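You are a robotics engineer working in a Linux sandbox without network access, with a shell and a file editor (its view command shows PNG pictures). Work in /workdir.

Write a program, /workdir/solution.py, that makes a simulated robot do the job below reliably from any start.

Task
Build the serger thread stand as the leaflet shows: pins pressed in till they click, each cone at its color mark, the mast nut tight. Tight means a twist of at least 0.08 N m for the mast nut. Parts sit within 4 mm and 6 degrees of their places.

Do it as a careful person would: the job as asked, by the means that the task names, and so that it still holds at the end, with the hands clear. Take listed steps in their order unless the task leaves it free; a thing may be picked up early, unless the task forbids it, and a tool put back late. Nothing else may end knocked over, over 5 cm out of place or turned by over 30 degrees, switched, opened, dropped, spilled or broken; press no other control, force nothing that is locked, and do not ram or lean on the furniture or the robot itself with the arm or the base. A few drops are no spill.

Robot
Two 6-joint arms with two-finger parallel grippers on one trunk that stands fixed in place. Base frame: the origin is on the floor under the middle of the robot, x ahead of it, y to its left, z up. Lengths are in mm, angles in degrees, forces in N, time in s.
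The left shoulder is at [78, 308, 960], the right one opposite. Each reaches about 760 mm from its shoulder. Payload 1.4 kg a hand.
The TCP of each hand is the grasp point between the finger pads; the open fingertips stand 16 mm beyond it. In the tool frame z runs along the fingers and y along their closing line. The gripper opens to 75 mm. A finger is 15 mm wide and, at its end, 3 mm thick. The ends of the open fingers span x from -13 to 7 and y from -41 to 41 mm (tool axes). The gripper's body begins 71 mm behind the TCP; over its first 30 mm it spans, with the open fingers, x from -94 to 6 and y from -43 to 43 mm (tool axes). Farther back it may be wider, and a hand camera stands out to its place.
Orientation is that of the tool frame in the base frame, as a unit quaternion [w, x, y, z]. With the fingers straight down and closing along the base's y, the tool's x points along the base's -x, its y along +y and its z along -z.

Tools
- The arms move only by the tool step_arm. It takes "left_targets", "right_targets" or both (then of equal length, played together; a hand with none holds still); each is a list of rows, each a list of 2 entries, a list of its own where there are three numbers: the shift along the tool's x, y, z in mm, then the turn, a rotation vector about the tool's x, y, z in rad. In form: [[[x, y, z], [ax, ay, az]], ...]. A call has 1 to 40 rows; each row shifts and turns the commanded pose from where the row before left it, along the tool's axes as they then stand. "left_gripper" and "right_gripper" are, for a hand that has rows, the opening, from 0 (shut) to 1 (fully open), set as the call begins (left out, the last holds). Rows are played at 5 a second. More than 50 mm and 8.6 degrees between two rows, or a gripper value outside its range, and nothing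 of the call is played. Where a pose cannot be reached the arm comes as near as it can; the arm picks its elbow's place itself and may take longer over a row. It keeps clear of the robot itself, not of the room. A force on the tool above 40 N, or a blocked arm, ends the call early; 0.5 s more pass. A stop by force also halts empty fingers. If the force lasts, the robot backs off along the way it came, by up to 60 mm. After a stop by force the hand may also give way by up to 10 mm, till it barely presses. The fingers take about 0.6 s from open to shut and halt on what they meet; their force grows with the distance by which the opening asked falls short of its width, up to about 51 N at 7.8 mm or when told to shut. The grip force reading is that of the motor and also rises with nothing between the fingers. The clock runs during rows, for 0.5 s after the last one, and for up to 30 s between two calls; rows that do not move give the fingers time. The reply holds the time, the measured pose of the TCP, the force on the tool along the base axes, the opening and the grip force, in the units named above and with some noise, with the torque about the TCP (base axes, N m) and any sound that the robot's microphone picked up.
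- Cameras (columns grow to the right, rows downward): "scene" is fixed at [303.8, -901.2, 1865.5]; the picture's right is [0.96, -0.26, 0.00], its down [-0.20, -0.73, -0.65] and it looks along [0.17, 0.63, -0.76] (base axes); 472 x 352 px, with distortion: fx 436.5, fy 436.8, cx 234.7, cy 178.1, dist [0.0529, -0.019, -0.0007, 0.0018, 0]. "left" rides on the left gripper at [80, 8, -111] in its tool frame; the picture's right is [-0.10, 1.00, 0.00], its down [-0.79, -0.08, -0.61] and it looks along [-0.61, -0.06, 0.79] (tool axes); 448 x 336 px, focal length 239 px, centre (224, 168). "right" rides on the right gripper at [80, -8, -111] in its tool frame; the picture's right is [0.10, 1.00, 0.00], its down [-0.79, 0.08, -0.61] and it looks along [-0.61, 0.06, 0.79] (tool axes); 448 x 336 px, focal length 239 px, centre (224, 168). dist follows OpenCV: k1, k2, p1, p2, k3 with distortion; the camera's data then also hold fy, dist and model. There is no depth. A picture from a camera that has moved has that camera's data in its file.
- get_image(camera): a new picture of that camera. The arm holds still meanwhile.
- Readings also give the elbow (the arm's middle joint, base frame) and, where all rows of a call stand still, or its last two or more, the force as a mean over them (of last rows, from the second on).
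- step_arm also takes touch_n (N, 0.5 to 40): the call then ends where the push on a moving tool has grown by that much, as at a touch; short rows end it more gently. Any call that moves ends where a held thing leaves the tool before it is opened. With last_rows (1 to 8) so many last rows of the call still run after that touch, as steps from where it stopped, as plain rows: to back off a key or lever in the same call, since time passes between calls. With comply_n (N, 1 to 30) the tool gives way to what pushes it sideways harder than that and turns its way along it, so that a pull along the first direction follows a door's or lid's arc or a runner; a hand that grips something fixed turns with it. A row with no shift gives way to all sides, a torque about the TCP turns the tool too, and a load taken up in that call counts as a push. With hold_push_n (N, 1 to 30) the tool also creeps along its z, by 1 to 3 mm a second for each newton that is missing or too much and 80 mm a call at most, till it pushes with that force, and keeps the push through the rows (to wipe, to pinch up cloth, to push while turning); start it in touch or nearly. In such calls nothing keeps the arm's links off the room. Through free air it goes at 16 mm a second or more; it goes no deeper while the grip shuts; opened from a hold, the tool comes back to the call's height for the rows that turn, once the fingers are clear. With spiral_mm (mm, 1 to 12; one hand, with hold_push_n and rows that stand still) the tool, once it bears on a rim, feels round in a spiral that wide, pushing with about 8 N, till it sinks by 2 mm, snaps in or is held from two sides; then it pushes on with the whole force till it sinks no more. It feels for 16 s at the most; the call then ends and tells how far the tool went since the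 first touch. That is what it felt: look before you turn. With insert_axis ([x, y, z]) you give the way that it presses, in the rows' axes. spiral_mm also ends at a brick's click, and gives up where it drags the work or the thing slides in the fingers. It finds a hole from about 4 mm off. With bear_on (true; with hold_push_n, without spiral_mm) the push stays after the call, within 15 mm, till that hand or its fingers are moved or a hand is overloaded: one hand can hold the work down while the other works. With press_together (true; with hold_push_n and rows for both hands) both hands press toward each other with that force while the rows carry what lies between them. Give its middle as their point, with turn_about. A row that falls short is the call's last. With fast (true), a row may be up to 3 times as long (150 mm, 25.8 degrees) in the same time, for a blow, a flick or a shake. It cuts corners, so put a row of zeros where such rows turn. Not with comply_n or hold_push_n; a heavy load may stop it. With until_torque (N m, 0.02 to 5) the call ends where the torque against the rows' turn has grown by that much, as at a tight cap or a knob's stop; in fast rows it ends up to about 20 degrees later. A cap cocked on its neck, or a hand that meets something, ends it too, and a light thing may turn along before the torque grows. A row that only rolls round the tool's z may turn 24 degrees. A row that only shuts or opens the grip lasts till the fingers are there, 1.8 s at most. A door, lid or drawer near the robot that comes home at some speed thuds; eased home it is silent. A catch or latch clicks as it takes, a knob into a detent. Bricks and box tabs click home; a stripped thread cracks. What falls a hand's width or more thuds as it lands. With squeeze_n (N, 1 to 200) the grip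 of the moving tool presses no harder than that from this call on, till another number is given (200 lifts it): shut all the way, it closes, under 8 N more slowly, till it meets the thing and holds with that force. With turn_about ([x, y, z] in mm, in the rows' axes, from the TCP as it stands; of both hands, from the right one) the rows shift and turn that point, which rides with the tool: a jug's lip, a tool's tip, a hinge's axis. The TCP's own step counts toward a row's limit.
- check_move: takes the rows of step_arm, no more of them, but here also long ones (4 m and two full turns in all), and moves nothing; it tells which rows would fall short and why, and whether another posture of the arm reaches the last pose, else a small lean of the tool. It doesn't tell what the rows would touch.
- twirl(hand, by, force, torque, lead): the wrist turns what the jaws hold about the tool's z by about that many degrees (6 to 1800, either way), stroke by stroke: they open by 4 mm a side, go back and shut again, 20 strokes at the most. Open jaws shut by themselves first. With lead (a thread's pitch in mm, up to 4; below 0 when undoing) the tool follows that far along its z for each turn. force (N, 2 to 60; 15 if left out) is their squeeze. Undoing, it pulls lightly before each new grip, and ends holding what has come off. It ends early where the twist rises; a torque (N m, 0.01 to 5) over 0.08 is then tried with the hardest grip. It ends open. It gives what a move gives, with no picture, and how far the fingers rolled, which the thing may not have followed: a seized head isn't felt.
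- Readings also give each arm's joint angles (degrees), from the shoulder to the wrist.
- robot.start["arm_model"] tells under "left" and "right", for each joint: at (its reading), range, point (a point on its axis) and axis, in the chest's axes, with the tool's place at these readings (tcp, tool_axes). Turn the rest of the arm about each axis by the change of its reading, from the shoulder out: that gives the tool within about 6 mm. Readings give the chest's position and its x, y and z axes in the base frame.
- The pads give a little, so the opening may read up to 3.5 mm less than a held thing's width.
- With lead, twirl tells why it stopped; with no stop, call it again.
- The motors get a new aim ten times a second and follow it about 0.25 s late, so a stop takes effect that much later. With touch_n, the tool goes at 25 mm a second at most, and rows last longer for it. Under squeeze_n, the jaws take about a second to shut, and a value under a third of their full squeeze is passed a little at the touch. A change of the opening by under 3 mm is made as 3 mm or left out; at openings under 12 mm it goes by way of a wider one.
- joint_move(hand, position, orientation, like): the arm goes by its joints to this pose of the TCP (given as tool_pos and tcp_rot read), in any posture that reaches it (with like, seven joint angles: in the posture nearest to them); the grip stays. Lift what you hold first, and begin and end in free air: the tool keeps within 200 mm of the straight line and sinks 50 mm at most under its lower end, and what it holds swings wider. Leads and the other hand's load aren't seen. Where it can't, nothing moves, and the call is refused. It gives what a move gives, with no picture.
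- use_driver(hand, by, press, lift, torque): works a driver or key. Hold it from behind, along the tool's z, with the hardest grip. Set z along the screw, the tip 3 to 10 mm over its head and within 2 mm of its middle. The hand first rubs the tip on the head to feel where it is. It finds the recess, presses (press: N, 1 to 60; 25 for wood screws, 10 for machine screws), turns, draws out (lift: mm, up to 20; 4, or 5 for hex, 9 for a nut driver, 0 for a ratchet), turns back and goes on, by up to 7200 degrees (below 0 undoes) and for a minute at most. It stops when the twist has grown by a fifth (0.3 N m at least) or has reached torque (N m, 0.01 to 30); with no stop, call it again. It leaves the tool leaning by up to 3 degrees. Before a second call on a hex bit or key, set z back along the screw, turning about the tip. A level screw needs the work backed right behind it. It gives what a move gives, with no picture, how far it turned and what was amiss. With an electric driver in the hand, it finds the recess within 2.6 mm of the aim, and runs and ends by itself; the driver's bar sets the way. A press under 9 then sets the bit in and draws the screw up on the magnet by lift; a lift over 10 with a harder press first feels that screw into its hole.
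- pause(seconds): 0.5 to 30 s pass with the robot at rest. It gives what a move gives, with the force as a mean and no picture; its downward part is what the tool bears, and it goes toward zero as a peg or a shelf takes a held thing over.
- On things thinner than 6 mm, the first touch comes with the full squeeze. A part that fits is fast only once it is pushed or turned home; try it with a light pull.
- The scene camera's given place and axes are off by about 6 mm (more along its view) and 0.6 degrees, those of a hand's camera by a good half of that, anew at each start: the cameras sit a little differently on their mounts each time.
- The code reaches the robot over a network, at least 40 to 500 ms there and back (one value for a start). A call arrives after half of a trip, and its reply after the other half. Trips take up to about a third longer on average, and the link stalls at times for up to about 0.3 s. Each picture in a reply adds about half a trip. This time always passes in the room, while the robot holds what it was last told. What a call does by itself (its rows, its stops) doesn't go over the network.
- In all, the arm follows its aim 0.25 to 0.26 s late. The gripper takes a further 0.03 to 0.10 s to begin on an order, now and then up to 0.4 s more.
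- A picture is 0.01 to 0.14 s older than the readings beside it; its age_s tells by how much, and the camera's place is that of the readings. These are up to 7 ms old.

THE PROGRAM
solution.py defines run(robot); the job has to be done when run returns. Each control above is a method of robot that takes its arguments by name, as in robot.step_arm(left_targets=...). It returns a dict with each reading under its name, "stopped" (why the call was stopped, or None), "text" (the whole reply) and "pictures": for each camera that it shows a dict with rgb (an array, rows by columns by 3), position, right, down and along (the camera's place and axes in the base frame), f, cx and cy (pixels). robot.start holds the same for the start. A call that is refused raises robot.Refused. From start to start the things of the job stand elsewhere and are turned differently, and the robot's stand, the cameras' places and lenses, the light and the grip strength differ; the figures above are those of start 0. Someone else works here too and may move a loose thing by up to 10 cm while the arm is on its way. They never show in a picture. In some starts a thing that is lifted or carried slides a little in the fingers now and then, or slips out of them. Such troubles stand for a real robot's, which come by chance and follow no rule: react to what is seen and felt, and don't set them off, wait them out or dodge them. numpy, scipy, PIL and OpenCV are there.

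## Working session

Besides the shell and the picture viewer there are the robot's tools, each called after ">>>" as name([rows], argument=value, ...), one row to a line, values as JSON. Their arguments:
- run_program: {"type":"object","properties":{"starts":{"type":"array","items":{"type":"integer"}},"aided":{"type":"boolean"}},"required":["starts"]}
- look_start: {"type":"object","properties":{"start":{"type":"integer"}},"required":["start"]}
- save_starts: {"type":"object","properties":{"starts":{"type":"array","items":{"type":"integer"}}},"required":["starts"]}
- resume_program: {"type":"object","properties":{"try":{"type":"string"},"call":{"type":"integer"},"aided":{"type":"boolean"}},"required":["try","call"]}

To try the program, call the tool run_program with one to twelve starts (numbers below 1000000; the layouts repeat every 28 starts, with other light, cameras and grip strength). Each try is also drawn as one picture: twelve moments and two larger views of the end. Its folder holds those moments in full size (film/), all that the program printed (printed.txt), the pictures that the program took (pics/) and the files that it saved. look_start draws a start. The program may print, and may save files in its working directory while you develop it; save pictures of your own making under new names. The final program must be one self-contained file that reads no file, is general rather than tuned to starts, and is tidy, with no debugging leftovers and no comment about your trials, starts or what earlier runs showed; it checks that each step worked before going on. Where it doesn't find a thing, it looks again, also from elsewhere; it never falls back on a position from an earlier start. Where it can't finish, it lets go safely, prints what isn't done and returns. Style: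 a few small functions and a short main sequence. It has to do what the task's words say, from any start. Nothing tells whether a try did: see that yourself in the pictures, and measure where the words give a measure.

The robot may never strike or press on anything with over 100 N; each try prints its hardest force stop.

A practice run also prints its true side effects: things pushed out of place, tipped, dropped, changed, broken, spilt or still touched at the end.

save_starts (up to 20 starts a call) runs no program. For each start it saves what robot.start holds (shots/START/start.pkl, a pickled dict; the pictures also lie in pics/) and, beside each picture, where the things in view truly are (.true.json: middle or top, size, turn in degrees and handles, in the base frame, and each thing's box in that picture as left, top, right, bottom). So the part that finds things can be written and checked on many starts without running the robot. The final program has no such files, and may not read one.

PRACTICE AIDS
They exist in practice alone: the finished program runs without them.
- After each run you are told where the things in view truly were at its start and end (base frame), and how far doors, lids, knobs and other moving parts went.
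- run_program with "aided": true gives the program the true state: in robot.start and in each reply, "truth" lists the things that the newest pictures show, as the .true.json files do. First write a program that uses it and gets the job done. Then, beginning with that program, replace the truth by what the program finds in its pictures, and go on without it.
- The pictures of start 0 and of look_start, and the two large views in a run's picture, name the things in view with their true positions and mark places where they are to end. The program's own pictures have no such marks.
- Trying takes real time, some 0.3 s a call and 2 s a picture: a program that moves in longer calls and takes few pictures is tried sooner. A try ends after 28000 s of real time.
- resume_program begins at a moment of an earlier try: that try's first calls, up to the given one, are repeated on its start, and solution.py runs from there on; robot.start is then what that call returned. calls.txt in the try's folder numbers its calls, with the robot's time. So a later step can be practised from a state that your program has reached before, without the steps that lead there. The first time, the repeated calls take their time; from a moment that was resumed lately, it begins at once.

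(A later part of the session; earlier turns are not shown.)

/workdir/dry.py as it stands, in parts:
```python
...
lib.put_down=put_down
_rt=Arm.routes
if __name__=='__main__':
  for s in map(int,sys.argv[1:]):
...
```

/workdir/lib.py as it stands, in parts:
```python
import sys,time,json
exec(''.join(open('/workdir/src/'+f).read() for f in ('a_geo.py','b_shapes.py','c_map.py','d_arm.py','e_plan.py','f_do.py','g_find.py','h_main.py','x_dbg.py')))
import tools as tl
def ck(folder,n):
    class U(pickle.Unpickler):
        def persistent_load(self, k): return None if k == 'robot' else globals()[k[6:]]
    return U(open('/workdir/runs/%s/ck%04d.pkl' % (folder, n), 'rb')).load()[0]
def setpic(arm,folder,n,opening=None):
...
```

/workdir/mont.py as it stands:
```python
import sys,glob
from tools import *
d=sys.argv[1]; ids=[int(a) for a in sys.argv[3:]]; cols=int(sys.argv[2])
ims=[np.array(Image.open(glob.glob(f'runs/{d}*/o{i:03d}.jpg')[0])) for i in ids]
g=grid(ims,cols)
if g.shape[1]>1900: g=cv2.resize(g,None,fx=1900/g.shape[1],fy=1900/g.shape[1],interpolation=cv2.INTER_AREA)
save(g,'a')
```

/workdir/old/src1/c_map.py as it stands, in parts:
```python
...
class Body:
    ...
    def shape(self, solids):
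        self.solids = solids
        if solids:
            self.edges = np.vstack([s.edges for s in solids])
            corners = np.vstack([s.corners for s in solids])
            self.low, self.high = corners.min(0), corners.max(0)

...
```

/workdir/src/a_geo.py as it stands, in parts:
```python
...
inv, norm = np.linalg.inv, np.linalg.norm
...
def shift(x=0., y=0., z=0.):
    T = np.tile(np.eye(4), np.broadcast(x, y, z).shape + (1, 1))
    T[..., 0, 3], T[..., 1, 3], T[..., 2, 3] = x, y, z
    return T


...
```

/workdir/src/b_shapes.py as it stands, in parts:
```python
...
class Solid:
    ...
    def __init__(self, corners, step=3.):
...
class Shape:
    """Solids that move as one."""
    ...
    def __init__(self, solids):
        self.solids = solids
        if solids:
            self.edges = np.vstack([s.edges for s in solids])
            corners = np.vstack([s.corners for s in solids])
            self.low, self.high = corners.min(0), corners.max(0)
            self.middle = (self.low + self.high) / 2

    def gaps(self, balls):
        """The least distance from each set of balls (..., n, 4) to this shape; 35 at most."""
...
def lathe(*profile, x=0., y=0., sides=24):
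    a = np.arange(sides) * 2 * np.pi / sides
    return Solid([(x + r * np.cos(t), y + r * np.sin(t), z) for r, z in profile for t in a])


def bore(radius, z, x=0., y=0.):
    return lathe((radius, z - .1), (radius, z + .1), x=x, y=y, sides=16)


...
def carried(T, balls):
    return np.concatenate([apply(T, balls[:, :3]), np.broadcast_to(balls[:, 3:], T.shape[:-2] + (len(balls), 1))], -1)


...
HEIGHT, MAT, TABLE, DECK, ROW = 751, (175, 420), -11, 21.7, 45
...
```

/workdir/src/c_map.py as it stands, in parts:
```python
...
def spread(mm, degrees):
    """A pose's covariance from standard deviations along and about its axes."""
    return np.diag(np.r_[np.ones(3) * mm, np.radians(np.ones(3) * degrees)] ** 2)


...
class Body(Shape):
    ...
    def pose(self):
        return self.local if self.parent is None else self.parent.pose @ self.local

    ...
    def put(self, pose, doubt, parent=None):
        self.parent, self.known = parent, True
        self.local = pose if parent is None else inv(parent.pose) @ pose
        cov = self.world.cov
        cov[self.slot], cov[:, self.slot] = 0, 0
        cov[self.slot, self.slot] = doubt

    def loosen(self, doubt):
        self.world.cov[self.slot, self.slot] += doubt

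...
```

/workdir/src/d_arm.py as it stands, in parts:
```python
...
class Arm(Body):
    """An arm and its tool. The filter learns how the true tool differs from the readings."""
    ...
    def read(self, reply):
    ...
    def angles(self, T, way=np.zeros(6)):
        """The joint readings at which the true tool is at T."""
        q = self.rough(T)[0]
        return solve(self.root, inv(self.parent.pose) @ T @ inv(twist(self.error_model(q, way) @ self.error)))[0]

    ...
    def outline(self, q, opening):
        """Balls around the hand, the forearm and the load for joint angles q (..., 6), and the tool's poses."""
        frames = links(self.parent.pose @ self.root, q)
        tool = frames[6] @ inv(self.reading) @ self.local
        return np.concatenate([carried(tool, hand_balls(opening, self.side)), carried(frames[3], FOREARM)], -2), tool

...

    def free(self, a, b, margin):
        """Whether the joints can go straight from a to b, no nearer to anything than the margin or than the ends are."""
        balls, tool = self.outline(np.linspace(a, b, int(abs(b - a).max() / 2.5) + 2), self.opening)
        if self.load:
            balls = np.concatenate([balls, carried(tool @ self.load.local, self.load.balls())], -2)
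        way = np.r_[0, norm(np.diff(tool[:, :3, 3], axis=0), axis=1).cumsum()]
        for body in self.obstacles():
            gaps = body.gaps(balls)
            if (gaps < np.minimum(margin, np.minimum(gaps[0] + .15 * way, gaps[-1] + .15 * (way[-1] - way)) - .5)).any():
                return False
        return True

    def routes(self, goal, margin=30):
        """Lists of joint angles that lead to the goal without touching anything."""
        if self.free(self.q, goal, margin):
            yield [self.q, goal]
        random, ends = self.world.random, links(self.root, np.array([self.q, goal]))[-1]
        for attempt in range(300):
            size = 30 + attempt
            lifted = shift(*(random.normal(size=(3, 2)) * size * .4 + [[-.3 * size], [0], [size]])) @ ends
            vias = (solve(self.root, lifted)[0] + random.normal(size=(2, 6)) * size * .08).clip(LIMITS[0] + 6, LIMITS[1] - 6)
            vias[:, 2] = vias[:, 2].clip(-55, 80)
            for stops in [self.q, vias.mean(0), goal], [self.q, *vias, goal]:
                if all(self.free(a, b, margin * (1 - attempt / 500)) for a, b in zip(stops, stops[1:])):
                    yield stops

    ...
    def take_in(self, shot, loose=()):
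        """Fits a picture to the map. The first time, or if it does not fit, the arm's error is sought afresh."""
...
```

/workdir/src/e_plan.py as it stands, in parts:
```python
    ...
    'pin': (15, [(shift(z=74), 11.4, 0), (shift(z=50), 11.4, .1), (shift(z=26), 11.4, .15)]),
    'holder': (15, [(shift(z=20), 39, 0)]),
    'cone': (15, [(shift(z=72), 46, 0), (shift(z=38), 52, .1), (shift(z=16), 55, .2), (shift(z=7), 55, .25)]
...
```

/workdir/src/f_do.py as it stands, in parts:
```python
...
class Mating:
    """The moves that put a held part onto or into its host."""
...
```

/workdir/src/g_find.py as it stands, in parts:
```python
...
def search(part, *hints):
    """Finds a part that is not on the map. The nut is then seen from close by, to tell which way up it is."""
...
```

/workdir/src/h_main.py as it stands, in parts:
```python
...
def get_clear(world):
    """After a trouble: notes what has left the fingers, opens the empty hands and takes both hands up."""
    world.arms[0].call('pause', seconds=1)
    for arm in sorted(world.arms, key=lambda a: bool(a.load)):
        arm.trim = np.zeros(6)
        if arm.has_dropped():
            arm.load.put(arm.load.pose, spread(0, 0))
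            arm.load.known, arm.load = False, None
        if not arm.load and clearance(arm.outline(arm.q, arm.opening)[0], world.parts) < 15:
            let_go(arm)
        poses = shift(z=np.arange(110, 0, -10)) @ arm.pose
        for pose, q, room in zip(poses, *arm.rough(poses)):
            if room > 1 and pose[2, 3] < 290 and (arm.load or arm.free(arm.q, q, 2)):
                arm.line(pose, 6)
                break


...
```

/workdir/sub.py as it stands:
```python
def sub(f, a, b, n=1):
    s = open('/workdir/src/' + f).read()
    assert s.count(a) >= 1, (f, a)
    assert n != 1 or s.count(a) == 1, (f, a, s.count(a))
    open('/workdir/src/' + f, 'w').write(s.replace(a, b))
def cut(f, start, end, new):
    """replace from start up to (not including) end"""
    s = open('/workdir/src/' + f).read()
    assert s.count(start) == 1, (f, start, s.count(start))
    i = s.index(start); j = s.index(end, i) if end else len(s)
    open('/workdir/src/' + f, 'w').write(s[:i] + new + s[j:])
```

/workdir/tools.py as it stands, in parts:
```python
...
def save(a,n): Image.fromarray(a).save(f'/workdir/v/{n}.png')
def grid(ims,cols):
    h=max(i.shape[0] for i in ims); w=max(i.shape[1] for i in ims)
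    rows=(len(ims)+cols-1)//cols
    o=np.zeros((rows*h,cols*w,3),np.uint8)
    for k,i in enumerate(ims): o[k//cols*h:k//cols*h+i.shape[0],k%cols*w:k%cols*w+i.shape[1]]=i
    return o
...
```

View /workdir/v/a.png

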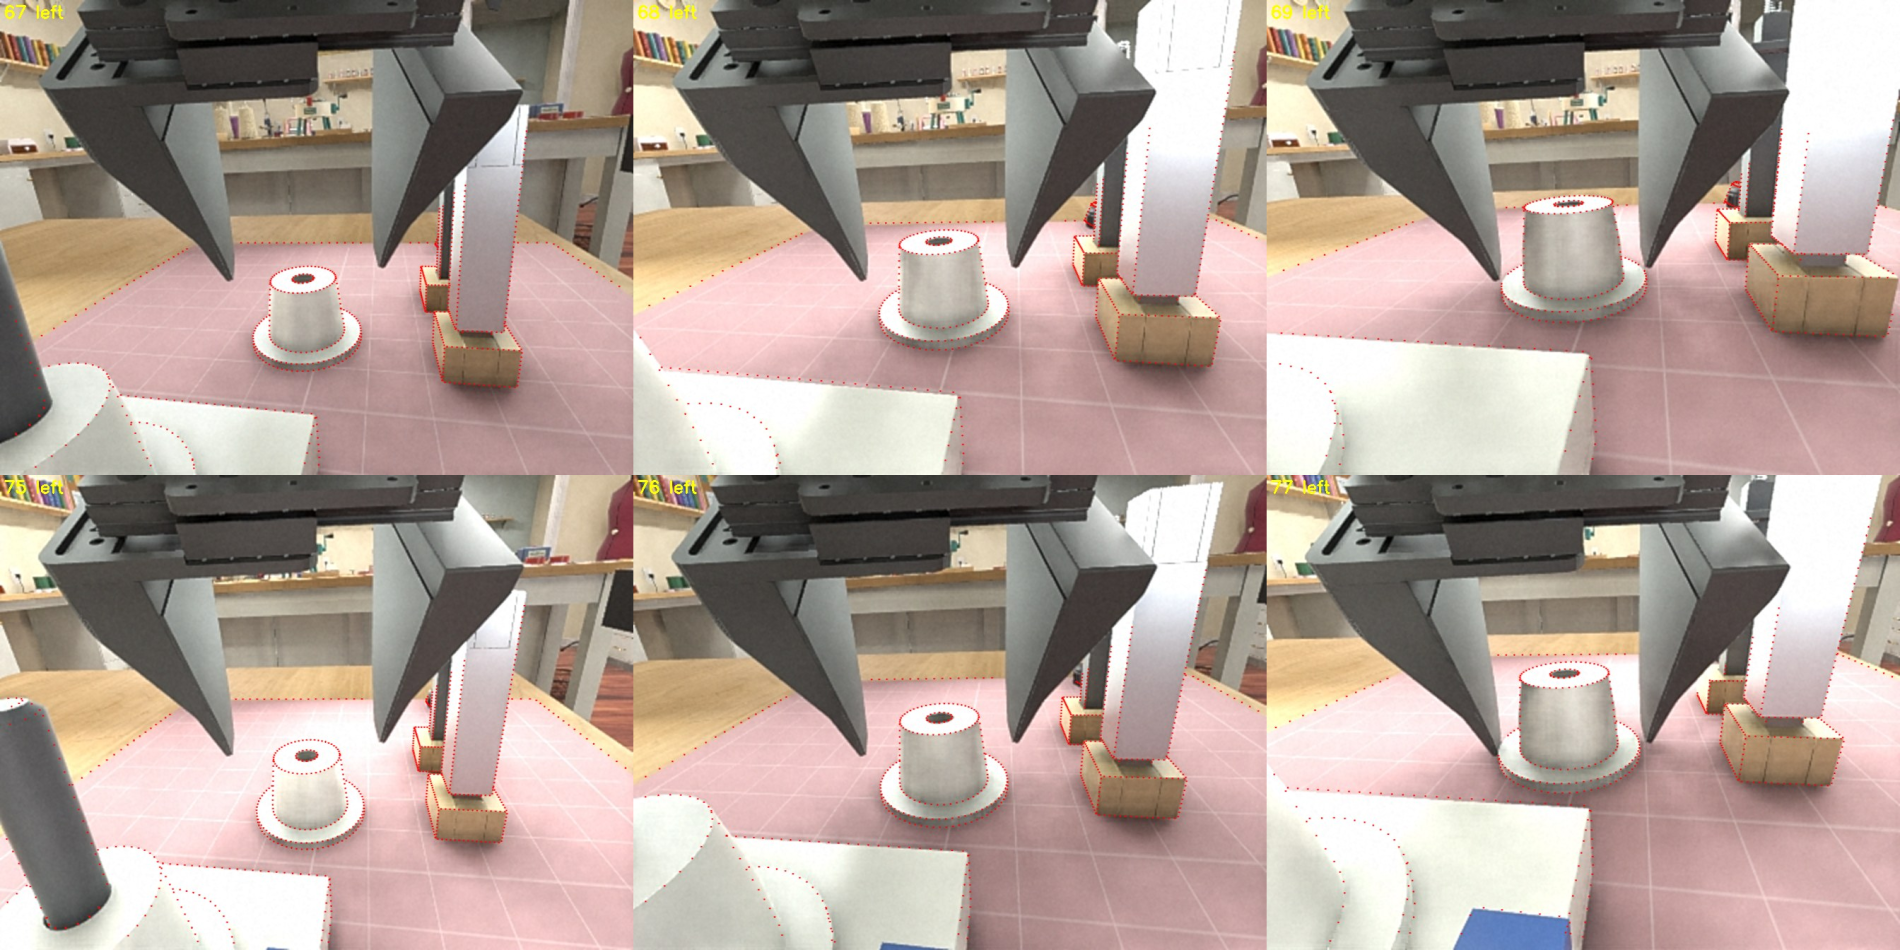

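```bash
cd /workdir && sed -n 14,24p runs/029_start108/printed.txt | cut -c1-150; sed -n 84,112p runs/029_start108/printed.txt | cut -c1-260; python mont.py 029_start108 3 35 37 38 39 41 42
```

```text
 locate cone red True [0.82 0.77 0.32] [ 81. 254.  53.] axis [-0. -0.  1.] e1.2
 locate cone green True [0.95 0.92 0.36] [ 11. 345.  53.] axis [-0.01 -0.01  1.  ] e0.9
 locate cone blue True [0.93 0.9  0.9 ] [ 11. 253.  52.] axis [-0.01  0.    1.  ] e0.9
 locate cone yellow True [0.82 0.74 0.56] [205. 339.  44.] axis [-0.09 -0.03  1.  ] e4.0
 locate bar white True [1.14 1.12 1.06] [-107.  -60.    7.] axis [-0.03 -0.02  1.  ] e1.7
 locate holder white True [1.08 1.07 1.04] [ 104. -227.   17.] axis [-0. -0.  1.] e1.3
 locate holder white True [1.11 1.08 1.06] [  16. -255.   17.] axis [ 0. -0.  1.] e0.6
 locate holder white True [1.07 1.04 1.04] [ -26. -360.   18.] axis [-0.01  0.    1.  ] e0.7
 locate holder white True [1.05 1.05 0.91] [ 159. -337.   20.] axis [0.01 0.   1.  ] e3.2
 locate nut dark True [1.06 1.01 0.77] [ -92. -457.   -3.] axis [-0. -0.  1.] e1.0
 marks ['red', 'green', 'blue', 'yellow']
      #149 step_arm: None | heard: snap
    push #149 to 2.1 with 15: [ 1.62  0.17  1.7   0.25 -0.56 -0.1 ] F [-4.3 -1.9  2.6] open 11.0
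  look 34 #152 right tool [ 1.36  0.24 -0.66 -0.02  0.12 -0.21] mat 0.60 base 0.99 | pin m0.85 s75 e0.5 [ 0.07  0.08  0.01 -0.26 -0.46  0.  ]
CHECKPOINT 152 step 4 t 324.0
 fetch pin [-70. 319.   2.] score 0.99 left at [ 0.  0. 74.] dir [ 0.31  0.   -0.95] w 11 ->  
  look 35 #158 left tool [ 0.37 -0.16 -0.32  0.06  0.06  0.04] mat 0.99 racks 0.98 base 0.95 socket 0.83 | pin m0.67 s68 e0.2 [-0.02 -0.03  0.01 -0.   -0.01  0.  ]
  look 36 #161 left tool [ 0.02 -0.51 -0.08  0.06  0.01  0.01] mat 0.95 racks 0.92 base 0.95 | pin m0.73 s83 e0.2 [-0.02  0.08 -0.01  0.07 -0.03  0.01]
  look 37 #165 left tool [ 0.57  0.44  0.34  0.    0.09 -0.19] mat 0.95 racks 0.88 base 0.96 | pin m0.92 s87 e0.1 [-0.11  0.03  0.01 -0.07  0.09  0.04] | low cone m0.43 s14 e3.7
  look 38 #168 left tool [ 0.5  -0.45  0.32  0.04  0.09 -0.  ] mat 0.84 racks 0.89 base 0.93 | pin m0.79 s86 e0.2 [-0.02 -0.01 -0.03 -0.11 -0.16 -0.  ]
   seized pin width 11.0 of 11.4 miss [ 1.22  0.66 -0.94 -0.03  0.51 -0.1 ]
  look 39 #172 left tool [ 0.31  0.49 -0.08 -0.01  0.05 -0.16] mat 0.97 racks 0.92 base 0.94 | pin m0.69 s66 e0.1 [-0.51  0.66 -0.09 -0.18  0.57  0.04]
  look 40 #175 left tool [-0.29 -0.5  -0.41  0.13 -0.06  0.05] mat 0.97 base 0.91 socket 0.96 | pin m0.86 s63 e0.9 [ 1.46 -0.05 -0.17  0.04 -1.01 -0.01] | low cone m0.08 s12 e70.0
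    hover [ 0. -0.] [ 0.63 -0.03 16.4   0.12  0.1   0.02] calls 1 trim [ 0.05 -0.19  0.42 -0.27 -0.07  0.02]
  look 41 #178 left tool [ 0.11 -0.54 -0.01  0.04  0.02  0.06] mat 0.96 base 0.91 socket 0.96 | pin m0.83 s64 e1.1 [-0.29  0.01 -0.08  0.04  0.28 -0.01] | low cone m0.43 s144 e0.6 | low cone m0.29 s17 e70.0
    hover [ 0. -0.] [ 0.21  0.27 18.34 -0.11 -0.11  0.05] calls 2 trim [-0.   -0.2   0.21 -0.17 -0.1  -0.09]
    push #181 to 10.0 with 0: [ 0.04 -0.17 10.03 -0.1   0.   -0.02] F [ 1.3 -0.4  0.8] open 11.0
    push #182 to 5.5 with 7: [ 1.15 -0.6   5.9  -0.01 -0.35 -0.21] F [ 4.3 -0.9  1.7] open 11.0
    push #183 to 1.9 with 10: [ 0.74 -0.03  3.92  0.17 -0.08 -0.05] F [-10.8   2.6  -1.8] open 11.0
    push #184 to 0.0 with 15: [ 0.87 -0.39  3.12 -0.08  0.01 -0.11] F [0.  0.3 1.6] open 11.0
      #185 step_arm: None | heard: snap
    push #185 to 0.0 with 20: [ 0.85  0.27 -0.57 -0.13  0.11  0.07] F [-11.6   2.9  -2. ] open 11.0
  look 42 #188 left tool [ 0.38  0.34  0.55 -0.11  0.09  0.03] mat 0.97 base 0.92 socket 0.96 | pin m0.89 s83 e0.5 [-0.07  0.16  0.16 -0.04  0.58  0.01] | low cone m0.11 s74 e70.0
    colour cone 0.04 e70.0
Trouble: the cone has moved
  look 43 #194 left tool [ 0.97 -0.7   0.26  0.32  0.39 -0.05] mat 0.61 racks 0.91 base 0.66 | low cone m0.37 s200 e3.6 | low nut m0.35 s17 e0.8
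  look 44 #197 left tool [ 0.3   0.36 -0.01  0.05  0.08 -0.13] mat 0.99 racks 1.00 base 0.87 socket 0.90 | low cone m0.39 s15 e3.7
  look 45 #200 left tool [ 0.16 -0.12  0.37 -0.01  0.07  0.04] mat 0.75 racks 1.00 base 0.90 socket 0.82 | low cone m0.42 s104 e3.6
  look 46 #203 left tool [-0.52 -0.13 -0.42  0.05 -0.03 -0.12] mat 0.90 racks 0.80 base 0.90 | low cone m0.45 s25 e3.6
 locate cone blue True [0.94 0.53 0.36] [ 59. 204.  37.] axis [ 0.73 -0.65  0.21] e1.5
```

View /workdir/v/a.png

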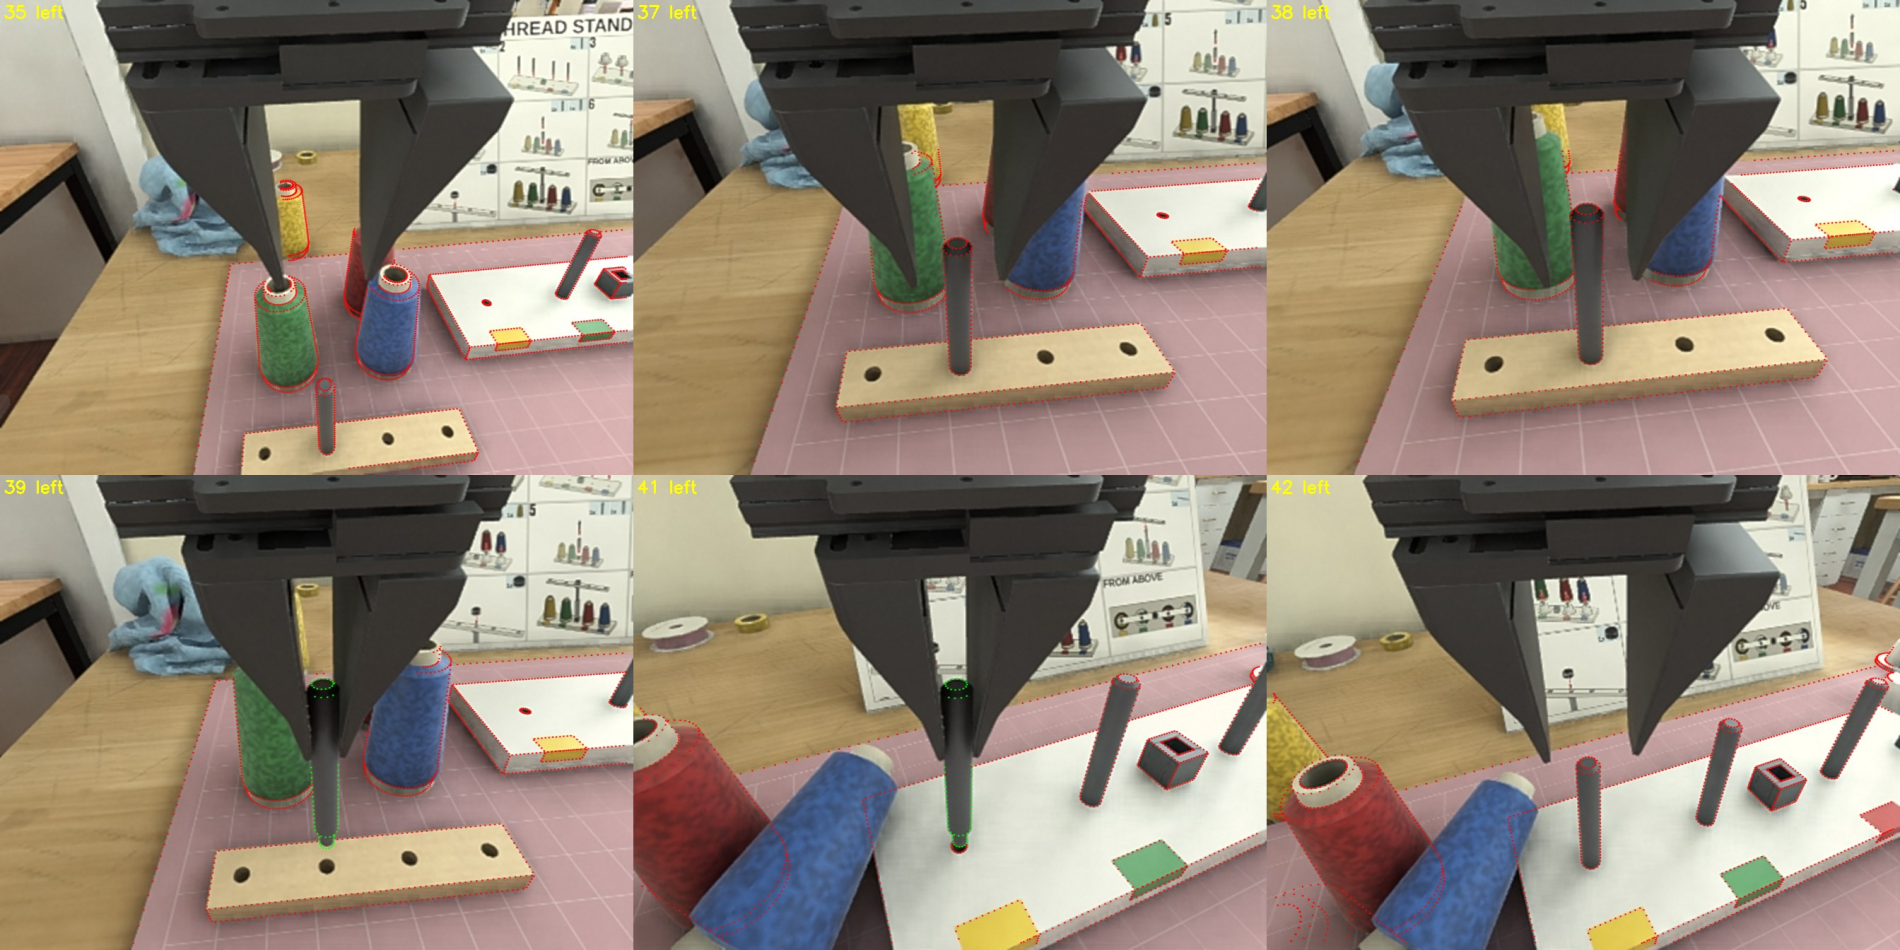

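```bash
cd /workdir && export OMP_NUM_THREADS=1 OPENBLAS_NUM_THREADS=1 && sed -n 168,177p runs/029_start108/calls.txt; cat > t31.py <<'E'
from lib import *
w=ck('029_start108',152); arm=w.arms[0]
pin=[p for p in w.parts if p.kind=='pin' and not p.done][0]
blue=[p for p in w.parts if p.colour=='blue'][0]
arm.take_in(setpic(arm,'029_start108',38,33),[pin])
setpic(arm,'029_start108',38,11)
pin.put(pin.pose,spread(.9,1.5),arm); arm.load=pin
arm.take_in(setpic(arm,'029_start108',39,11),[pin])
print(pin.pose[:3,3],arm.q)
m=Mating(arm,w.fixed[2],shift(ROW,138,DECK-12)); goal=arm.angles(m.tool(37)); print(goal)
for k in range(25):
    stops=next(arm.routes(goal))
    qs=np.vstack([np.linspace(a,b,60) for a,b in zip(stops,stops[1:])])
    balls,tool=arm.outline(qs,11); load=carried(tool@pin.local,pin.balls())
    g=blue.gaps(np.concatenate([balls,load],-2)); i=g.argmin()
    print(len(stops),'gap %.0f'%g.min(),'foot at',(tool[i]@pin.local)[:3,3].round(),'vias',[(arm.outline(s,11)[1]@pin.local)[:3,3].round() for s in stops[1:-1]],[int(abs(b - a).max() / 4.5) + 1 for a,b in zip(stops,stops[1:])])
E
python t31.py
```

```text
168 350.0 s get_image
169 351.7 s step_arm
170 353.4 s step_arm
171 355.3 s step_arm
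172 355.8 s get_image
173 357.0 s check_move
174 361.0 s step_arm
175 361.5 s get_image
176 363.5 s step_arm
177 365.4 s step_arm
[-72.53 319.77  37.9 ] [ 7.97 21.94 15.01 34.14 -3.06  6.9 ]
[-14.56  51.56 -35.73  54.57  -1.49   0.11]
4 gap 33 foot at [-34. 214.  79.] vias [array([-135.,  283.,   57.]), array([ 30., 108.,  80.])] [3, 15, 2]
4 gap 30 foot at [-40. 228.  82.] vias [array([-103.,  328.,   78.]), array([-16., 119.,  73.])] [3, 9, 4]
3 gap 31 foot at [-54. 247.  65.] vias [array([-53., 224.,  74.])] [4, 8]
3 gap 35 foot at [-73. 320.  38.] vias [array([-55., 212., 108.])] [6, 6]
4 gap 35 foot at [-73. 320.  38.] vias [array([-96., 281., 131.]), array([ 24., 166., 146.])] [4, 8, 5]
4 gap 33 foot at [ 22. 215. 138.] vias [array([-69., 307., 134.]), array([ 56., 120., 117.])] [4, 13, 5]
3 gap -8 foot at [ -6. 242.  59.] vias [array([ -5., 241.,  59.])] [6, 6]
4 gap 35 foot at [-73. 320.  38.] vias [array([-142.,  323.,   76.]), array([ -5., 129., 131.])] [3, 11, 4]
4 gap 32 foot at [-46. 229.  72.] vias [array([-131.,  318.,   57.]), array([ -3., 106.,  74.])] [3, 12, 2]
3 gap 35 foot at [-73. 320.  38.] vias [array([-67., 226.,  79.])] [4, 8]
3 gap 30 foot at [-27. 212.  86.] vias [array([-50., 229.,  92.])] [5, 7]
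4 gap 33 foot at [-36. 225. 122.] vias [array([-120.,  299.,  100.]), array([  7., 137., 122.])] [4, 13, 3]
4 gap 31 foot at [-26. 280. 135.] vias [array([-95., 349.,  95.]), array([ 22., 126., 180.])] [4, 14, 3]
3 gap 29 foot at [-30. 216.  94.] vias [array([-73., 248., 109.])] [6, 7]
3 gap -17 foot at [  4. 249.  69.] vias [array([  6., 247.,  70.])] [5, 7]
3 gap 30 foot at [-44. 242.  84.] vias [array([-41., 189., 114.])] [7, 5]
4 gap 35 foot at [-73. 320.  38.] vias [array([-58., 286., 185.]), array([ 25., 142., 106.])] [5, 9, 4]
4 gap 30 foot at [-37. 225. 101.] vias [array([-113.,  305.,   84.]), array([ 1., 92., 95.])] [3, 14, 4]
4 gap 35 foot at [-73. 320.  38.] vias [array([-156.,  345.,   60.]), array([-36., 107., 133.])] [3, 9, 5]
4 gap 31 foot at [  9. 212. 135.] vias [array([-70., 277., 129.]), array([ 51., 135., 114.])] [3, 13, 2]
4 gap 35 foot at [-73. 320.  38.] vias [array([-128.,  333.,  132.]), array([ 60., 126., 147.])] [5, 12, 2]
4 gap 35 foot at [-73. 320.  38.] vias [array([-129.,  322.,   98.]), array([ -6., 131., 100.])] [4, 10, 3]
4 gap 29 foot at [-47. 222.  64.] vias [array([-96., 304.,  56.]), array([-28.,  48.,  65.])] [3, 11, 2]
3 gap -19 foot at [  6. 248.  64.] vias [array([  5., 250.,  64.])] [7, 5]
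4 gap 29 foot at [-51. 228.  66.] vias [array([-115.,  283.,   47.]), array([ -5., 144.,  81.])] [3, 9, 3]
```

```bash
cd /workdir && export OMP_NUM_THREADS=1 OPENBLAS_NUM_THREADS=1 && python - <<'E'
from sub import *
cut('d_arm.py',"    def free(self, a, b, margin):","        if self.load:\n            balls",'''    def free(self, stops, margin):
        """Whether the joints can go from stop to stop, no nearer to anything than the margin or than the two ends are."""
        legs = [np.linspace(a, b, int(abs(b - a).max() / 2.5) + 2) for a, b in zip(stops, stops[1:])]
        balls, tool = self.outline(np.vstack(legs), self.opening)
''')
sub('d_arm.py',"if self.free(self.q, goal, margin):","if self.free([self.q, goal], margin):")
sub('d_arm.py',"if all(self.free(a, b, margin * (1 - attempt / 500)) for a, b in zip(stops, stops[1:])):","if self.free(stops, margin * (1 - attempt / 500)):")
sub('h_main.py',"arm.free(arm.q, q, 2)","arm.free([arm.q, q], 2)")
sub('e_plan.py',"(shift(z=20), 39, 0)","(shift(z=23.5), 38.5, 0)")
E
grep -n "free" src/*.py | cut -c1-160; python t31.py | cut -c1-60
```

```text
src/d_arm.py:183:    def free(self, stops, margin):
src/d_arm.py:198:        if self.free([self.q, goal], margin):
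src/d_arm.py:207:                if self.free(stops, margin * (1 - attempt / 500)):
src/d_arm.py:220:        raise Trouble('no free way for the %s arm' % self.name)
src/e_plan.py:34:        free = (part.gaps(balls[..., None, :]) > 0) | (HOLLOW.distance(balls[..., :3]) < -balls[..., 3]) & (kind == 'cone')
src/e_plan.py:35:        table += [(tool, width, cost + back / 80) for tool in tools[free.all(-1)]]
src/f_do.py:22:    """Takes a picture and updates the map, with these parts and the held ones free to have moved."""
src/f_do.py:216:    """Puts what a hand holds down on a free place."""
src/g_find.py:162:    """Whether a part at this pose is free on a level top. On a step or against something it can be tilted."""
src/h_main.py:32:            if room > 1 and pose[2, 3] < 290 and (arm.load or arm.free([arm.q, q], 2)):
[-72.53 319.77  37.9 ] [ 7.97 21.94 15.01 34.14 -3.06  6.9 ]
[-14.56  51.56 -35.73  54.57  -1.49   0.11]
4 gap 33 foot at [-34. 214.  79.] vias [array([-135.,  283.,
4 gap 30 foot at [-40. 228.  82.] vias [array([-103.,  328.,
3 gap 31 foot at [-54. 247.  65.] vias [array([-53., 224.,  
3 gap 35 foot at [-73. 320.  38.] vias [array([-55., 212., 1
4 gap 35 foot at [-73. 320.  38.] vias [array([-96., 281., 1
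4 gap 33 foot at [ 22. 215. 138.] vias [array([-69., 307., 1
4 gap 35 foot at [-73. 320.  38.] vias [array([-40., 325., 1
3 gap 32 foot at [-59. 252.  68.] vias [array([-60., 224.,  
3 gap 35 foot at [-73. 320.  38.] vias [array([-67., 226.,  
3 gap 30 foot at [-27. 212.  86.] vias [array([-50., 229.,  
4 gap 33 foot at [-36. 225. 122.] vias [array([-120.,  299.,
4 gap 31 foot at [-26. 280. 135.] vias [array([-95., 349.,  
3 gap 29 foot at [-30. 216.  94.] vias [array([-73., 248., 1
3 gap 31 foot at [-45. 244.  84.] vias [array([-43., 188., 1
4 gap 35 foot at [-73. 320.  38.] vias [array([-58., 286., 1
4 gap 30 foot at [-37. 225. 101.] vias [array([-113.,  305.,
4 gap 35 foot at [-73. 320.  38.] vias [array([-156.,  345.,
4 gap 31 foot at [  9. 212. 135.] vias [array([-70., 277., 1
4 gap 35 foot at [-73. 320.  38.] vias [array([-128.,  333.,
4 gap 35 foot at [-73. 320.  38.] vias [array([-129.,  322.,
4 gap 29 foot at [-47. 222.  64.] vias [array([-96., 304.,  
4 gap 35 foot at [-73. 320.  38.] vias [array([-53., 232., 1
4 gap 35 foot at [-73. 320.  38.] vias [array([-132.,  333.,
4 gap 33 foot at [-44. 215.  68.] vias [array([-122.,  293.,
4 gap 35 foot at [-73. 320.  38.] vias [array([-104.,  283.,
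```

```bash
cd /workdir && export OMP_NUM_THREADS=1 OPENBLAS_NUM_THREADS=1 && python - <<'E'
s=open('dry.py').read()
s=s.replace("_rt=Arm.routes\n","""_fr=Arm.free; NF=[0]
def free(a,stops,m): NF[0]+=1; return _fr(a,stops,m)
Arm.free=free
_tv=Arm.travel
def travel(a,T):
    NF[0]=0
    try: return _tv(a,T)
    finally:
        if NF[0]>160: OUT.append('!%d'%NF[0])
Arm.travel=travel
""")
open('dry.py','w').write(s)
E
(python dry.py $(seq 0 13) > dry0.txt 2>&1 &) ; (python dry.py $(seq 14 27) > dry1.txt 2>&1 &)
python - <<'E'
from tools import *
ims=[np.array(Image.open(f)) for f in ('runs/031_start92/o177.jpg','runs/031_start92/o192.jpg','runs/029_start107/o045.jpg','runs/029_start107/o073.jpg','runs/029_start107/o146.jpg','runs/029_start108/o116.jpg','runs/029_start108/o179.jpg','runs/029_start95/o119.jpg','runs/029_start108/o118.jpg')]
g=grid(ims,3); save(cv2.resize(g,None,fx=1900/g.shape[1],fy=1900/g.shape[1],interpolation=cv2.INTER_AREA),'a')
E
```

```text
(no output)
```

View /workdir/v/a.png

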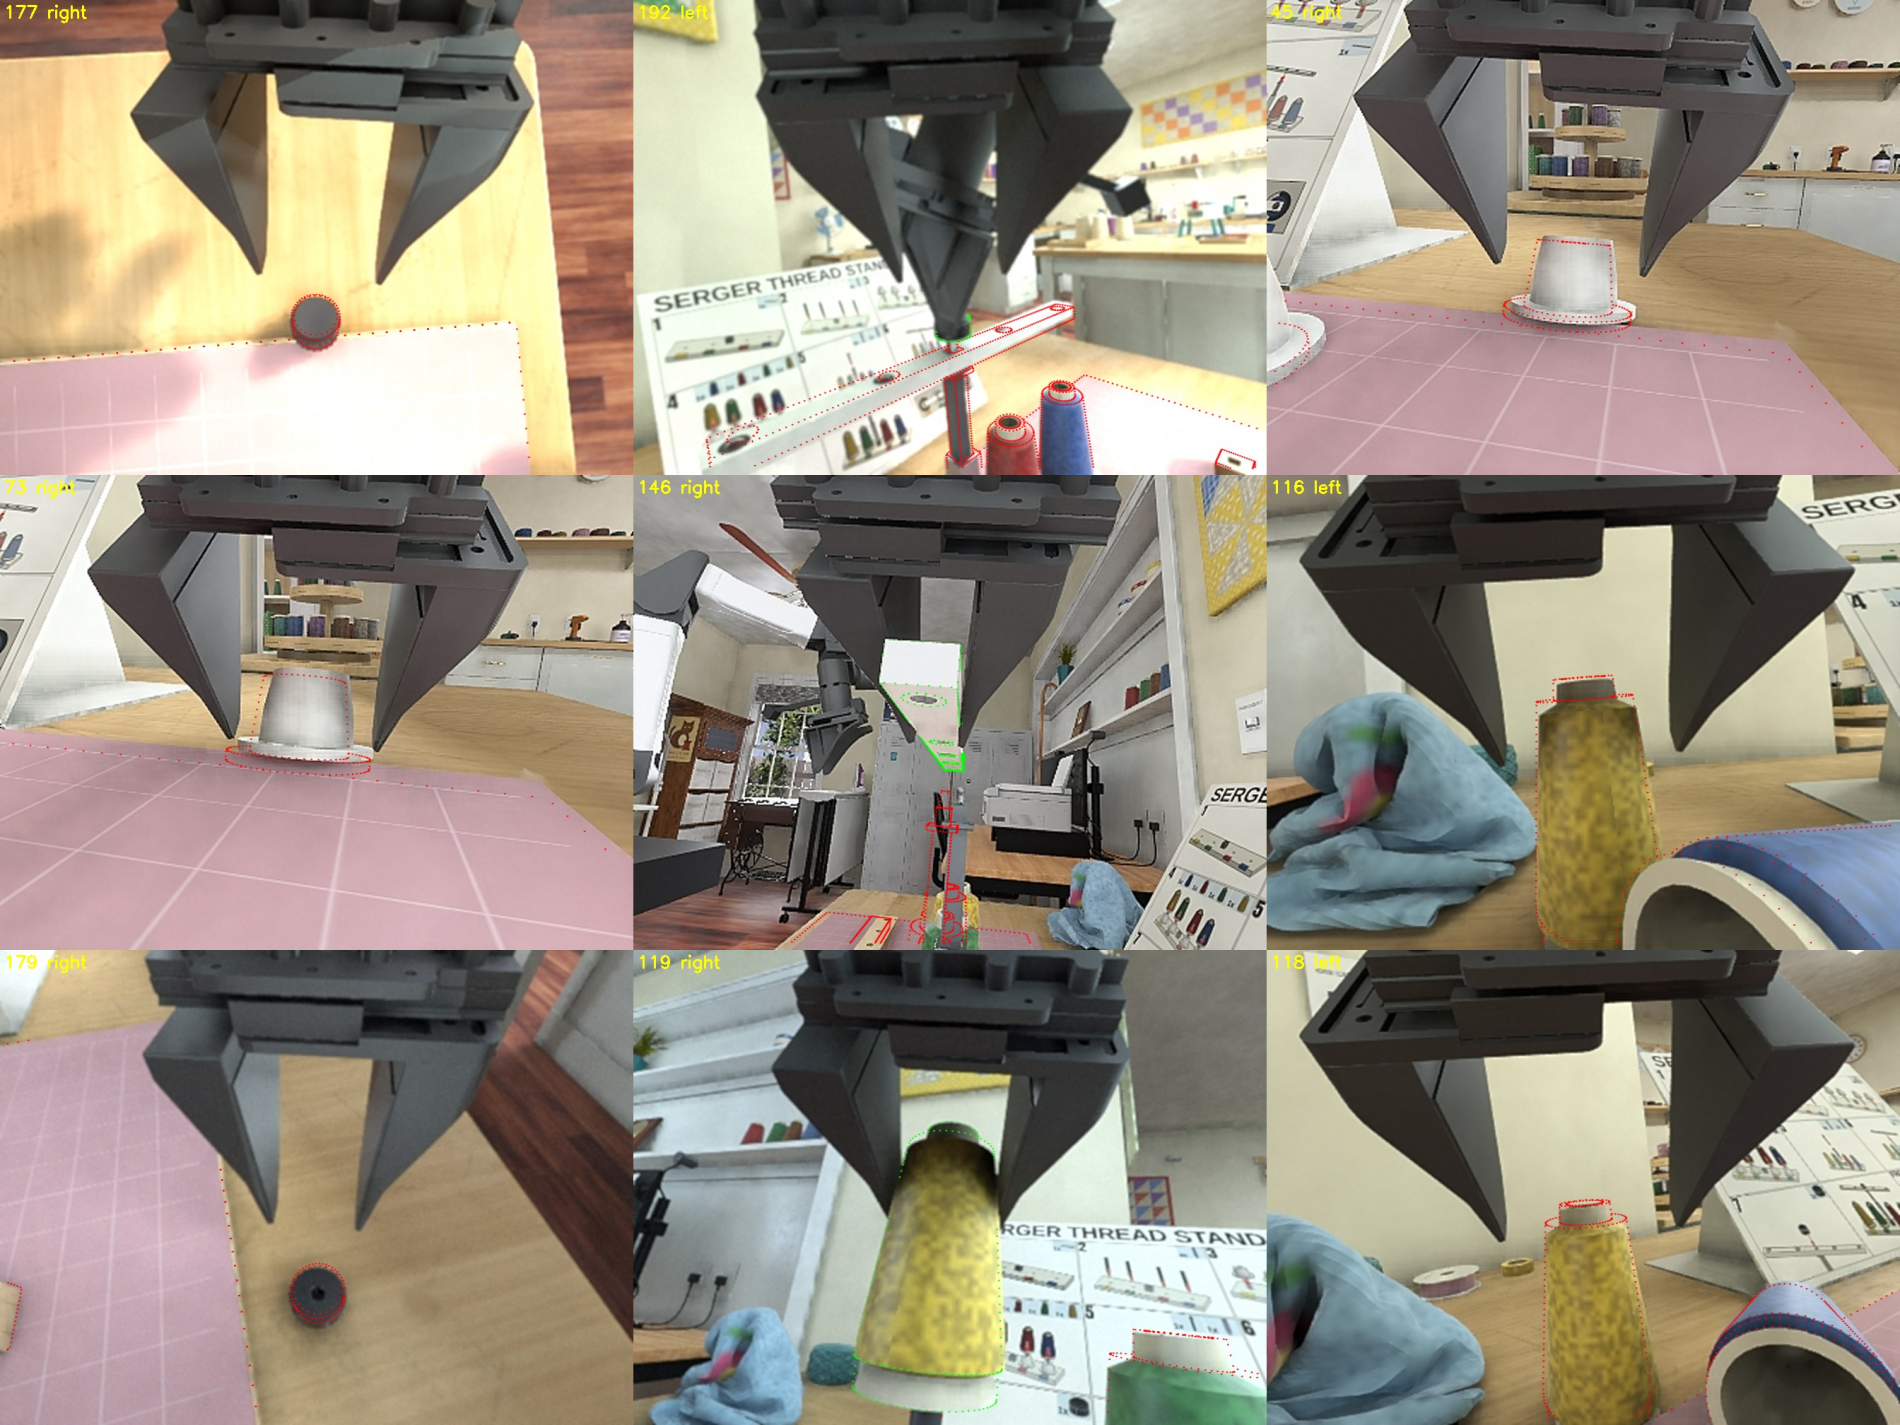

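```bash
cd /workdir && export OMP_NUM_THREADS=1 OPENBLAS_NUM_THREADS=1 && sed -n 388,396p runs/029_start91/printed.txt | cut -c1-160; sed -n 409,422p runs/029_start91/printed.txt | cut -c1-120; cat > t32.py <<'E'
from lib import *
import lib
variants={'old':[lathe((26.1,0),(24.8,9.9)),lathe((27.5,9.9),(19.9,96.6)),lathe((12.9,96.6),(12.3,105))],
 'a':[lathe((26.1,0),(24.8,9.9)),lathe((27.5,9.9),(20.4,91),(13.4,96.8)),lathe((13.2,96.6),(12.3,105))],
 'b':[lathe((26.1,0),(24.8,9.9)),lathe((25,9.9),(27.3,12.5),(20.4,91),(13.4,96.8)),lathe((13.2,96.6),(12.3,105))],
 'c':[lathe((26.1,0),(24.8,9.9)),lathe((25,9.9),(27.3,12.5),(20.3,92.5),(13.4,96.8)),lathe((13.2,96.6),(12.3,105))],
 'd':[lathe((26.1,0),(25,8)),lathe((25,8),(27.5,11),(20.3,92.5),(13.4,96.8)),lathe((13.2,96.6),(12.3,105))],
 'e':[lathe((26.1,0),(25,8)),lathe((25,8),(27.5,12.5),(20.3,92),(13.4,97)),lathe((13.2,96.6),(12.3,105))]}
import re
jobs=[]
for f in ('029_start90','029_start84','029_start107','029_start95','029_start99'):
    L=open('runs/%s/printed.txt'%f).read().split('\n')
    for i,l in enumerate(L):
        if l.startswith('CHECKPOINT') and L[i+1].startswith(' fetch cone') and 'left at' in L[i+1].split('->')[0]:
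            ids=[]
            for m in L[i+2:]:
                if m.startswith('  look'): ids.append(int(m.split()[1]))
                elif 'colour' not in m: break
            jobs.append((f,int(l.split()[1]),np.array(re.search(r'\[(.*?)\]',L[i+1])[1].split(),float),ids[:4]))
for name,v in variants.items():
    out=[]
    for f,n,at,ids in jobs[::2]:
        w=ck(f,n); arm=w.arms[0]
        for p in w.parts:
            if p.kind=='cone': Shape.__init__(p,v+[bore(9.2,105),bore(21.2,0)])
        p=min(w.parts,key=lambda p:norm(p.pose[:3,3]-at)); p.loosen(spread(1,1)); ms=[]
        for i in ids:
            p.loosen(spread(.3,.4)); arm.take_in(setpic(arm,f,i,68),[p]); ms.append(p.match)
        out.append(np.mean(ms))
    print(name,np.array(out),'%.3f'%np.mean(out),flush=True)
E
python t32.py; cat dry0.txt dry1.txt
```

```text
  look 177 #846 right tool [-0.07 -0.1  -0.04  0.03 -0.01 -0.02] mat 0.78 racks 0.83
  look 178 #849 right tool [-0.9  -0.93 -0.15  0.19 -0.2   0.11] mat 0.58 racks 0.81 base 0.80 socket 0.64
  look 179 #852 right tool [-0.06 -0.84 -0.05  0.19  0.01 -0.  ] mat 0.23 racks 0.82 base 0.78 socket 0.73 | low holder* m0.43 s34 e0.7 | low holder* m0.42 s24 
  look 180 #855 right tool [ 0.78 -0.9  -0.5   0.19  0.11  0.09] mat 0.93 racks 0.72 base 0.69 socket 0.33 | low cone* m0.20 s20 e0.4 | low cone* m0.09 s10 e0.7
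 locate nut dark True [1.08 1.08 0.95] [ -87. -398.    8.] axis [-0.  0.  1.] e0.3
  look 181 #858 right tool [ 0.07 -1.19  0.45  0.16  0.03  0.08] mat 1.00 racks 0.82 base 0.87
 locate nut dark False [0.52 0.5  0.46] [ -89. -399.   16.] axis [-0.14 -0.08  0.99] e8.3
    bore 0.16
  look 182 #863 left tool [ 0.67  0.14  0.52 -0.01  0.17 -0.03] mat 0.92 racks 0.90 base 0.88 socket 0.65 | low holder* m0.45 s41 e0.7 | low holder* m0.33 s24 e
  look 195 #904 right tool [ 0.05 -0.34  0.12  0.05  0.02  0.06] mat 0.57 racks 0.85 base 0.82 | low holder* m0.40 s43 e
  look 196 #907 right tool [ 0.72 -0.42 -0.12  0.09  0.11  0.09] mat 0.60 racks 0.75 base 0.73
 locate nut dark True [1.11 1.1  1.09] [ -87. -398.    9.] axis [-0.31  0.05  0.95] e0.6
  look 197 #910 right tool [-1.3  -1.1  -0.24  0.06 -0.27  0.22] mat 1.00 racks 0.85 base 0.93
 locate nut dark False [0.55 0.52 0.49] [ -87. -399.   13.] axis [-0.25 -0.05  0.97] e4.5
    bore 0.16
  look 198 #915 left tool [-0.14  0.1  -0.6   0.05 -0.04 -0.01] mat 0.91 racks 0.80 base 0.88 socket 0.65
  look 199 #918 left tool [ 0.5  -0.01  0.18 -0.04  0.11  0.11] mat 0.89 racks 0.83 base 0.82 socket 0.77
  look 200 #921 left tool [-0.65  0.14  0.67 -0.03 -0.01 -0.06] mat 0.94 racks 0.90 base 0.87 socket 0.51
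 locate nut dark True [0.84 0.43 0.42] [ -86. -396.    9.] axis [-0.31 -0.03  0.95] e1.8
  look 201 #926 right tool [-0.24 -1.27  0.49  0.23 -0.03 -0.06] mat 0.89 racks 0.93
  look 202 #929 right tool [ 0.27 -0.37  0.29  0.06  0.06  0.04] mat 1.00 racks 0.88 base 0.95
 locate nut dark True [0.96 0.91 0.85] [ -87. -398.    9.] axis [-0.01  0.01  1.  ] e0.8
    bore 0.07
old [0.71 0.73 0.7  0.73 0.67 0.78 0.69 0.75 0.72 0.75] 0.722
a [0.74 0.73 0.65 0.75 0.69 0.78 0.72 0.77 0.74 0.74] 0.731
b [0.63 0.65 0.59 0.65 0.59 0.71 0.63 0.66 0.73 0.6 ] 0.644
c [0.69 0.69 0.65 0.73 0.68 0.77 0.72 0.75 0.82 0.65] 0.714
d [0.81 0.71 0.7  0.72 0.8  0.78 0.72 0.81 0.8  0.74] 0.758
e [0.7  0.68 0.64 0.64 0.69 0.71 0.64 0.68 0.7  0.71] 0.680
0 16 50s p81 p90 p75 p96 h96 h91 h89 h94 R !201 h94 c90 c93 c94 R c97 c95 m90 !167 e90 b37> v1 c44 n69 R n68 v1 t75/-0.4
1 16 47s p83 p98 p81 p97 h96 h89 h92 h79 R h97 c92 c96 c79 c96 m90 !207 e91 b37> v1 c44 n72 v1 t75/-0.6
2 16 71s p98 p99 p95 p99 h96 h92 !207 h95 h97 !197 R h97 c98 c94 c99 c54> !229 m83 !480 !278 e84 b39> v1 c43 n67 v1 t105/-0.7
3 16 75s p98 p100 p95 p99 h97 h94 h94 !188 h62 !225 c99 c94 c99 c61> m91 !225 e91 b40> v1 c44 n72 v1 t105/-0.7
14 16 43s p96 p98 p78 p99 h96 h91 h93 h95 R h97 c94 c94 c86 c98 m87 !178 e88 b35> v1 c44 n69 v1 t75/-0.6
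15 16 59s p98 p98 p86 p98 h95 h69 h93 h96 R h97 c97 c90 c97 c37> !217 m84 !163 e81 b37> !169 v1 c44 n64 v1 t90/-0.6
16 16 72s p85 p76 p81 p95 h97 h88 h86 h95 R h94 c87 c93 c71 R c96 c94 m91 !243 e91 b35> v1 c44 n60 R n69 v1 t75/-0.6
17 16 75s p97 p99 p85 p99 h97 h95 h96 h82 !215 c95 c98 c85 !204 c99 m93 !250 e95 b40> v1 c42 n71 v1 t105/-0.7
```

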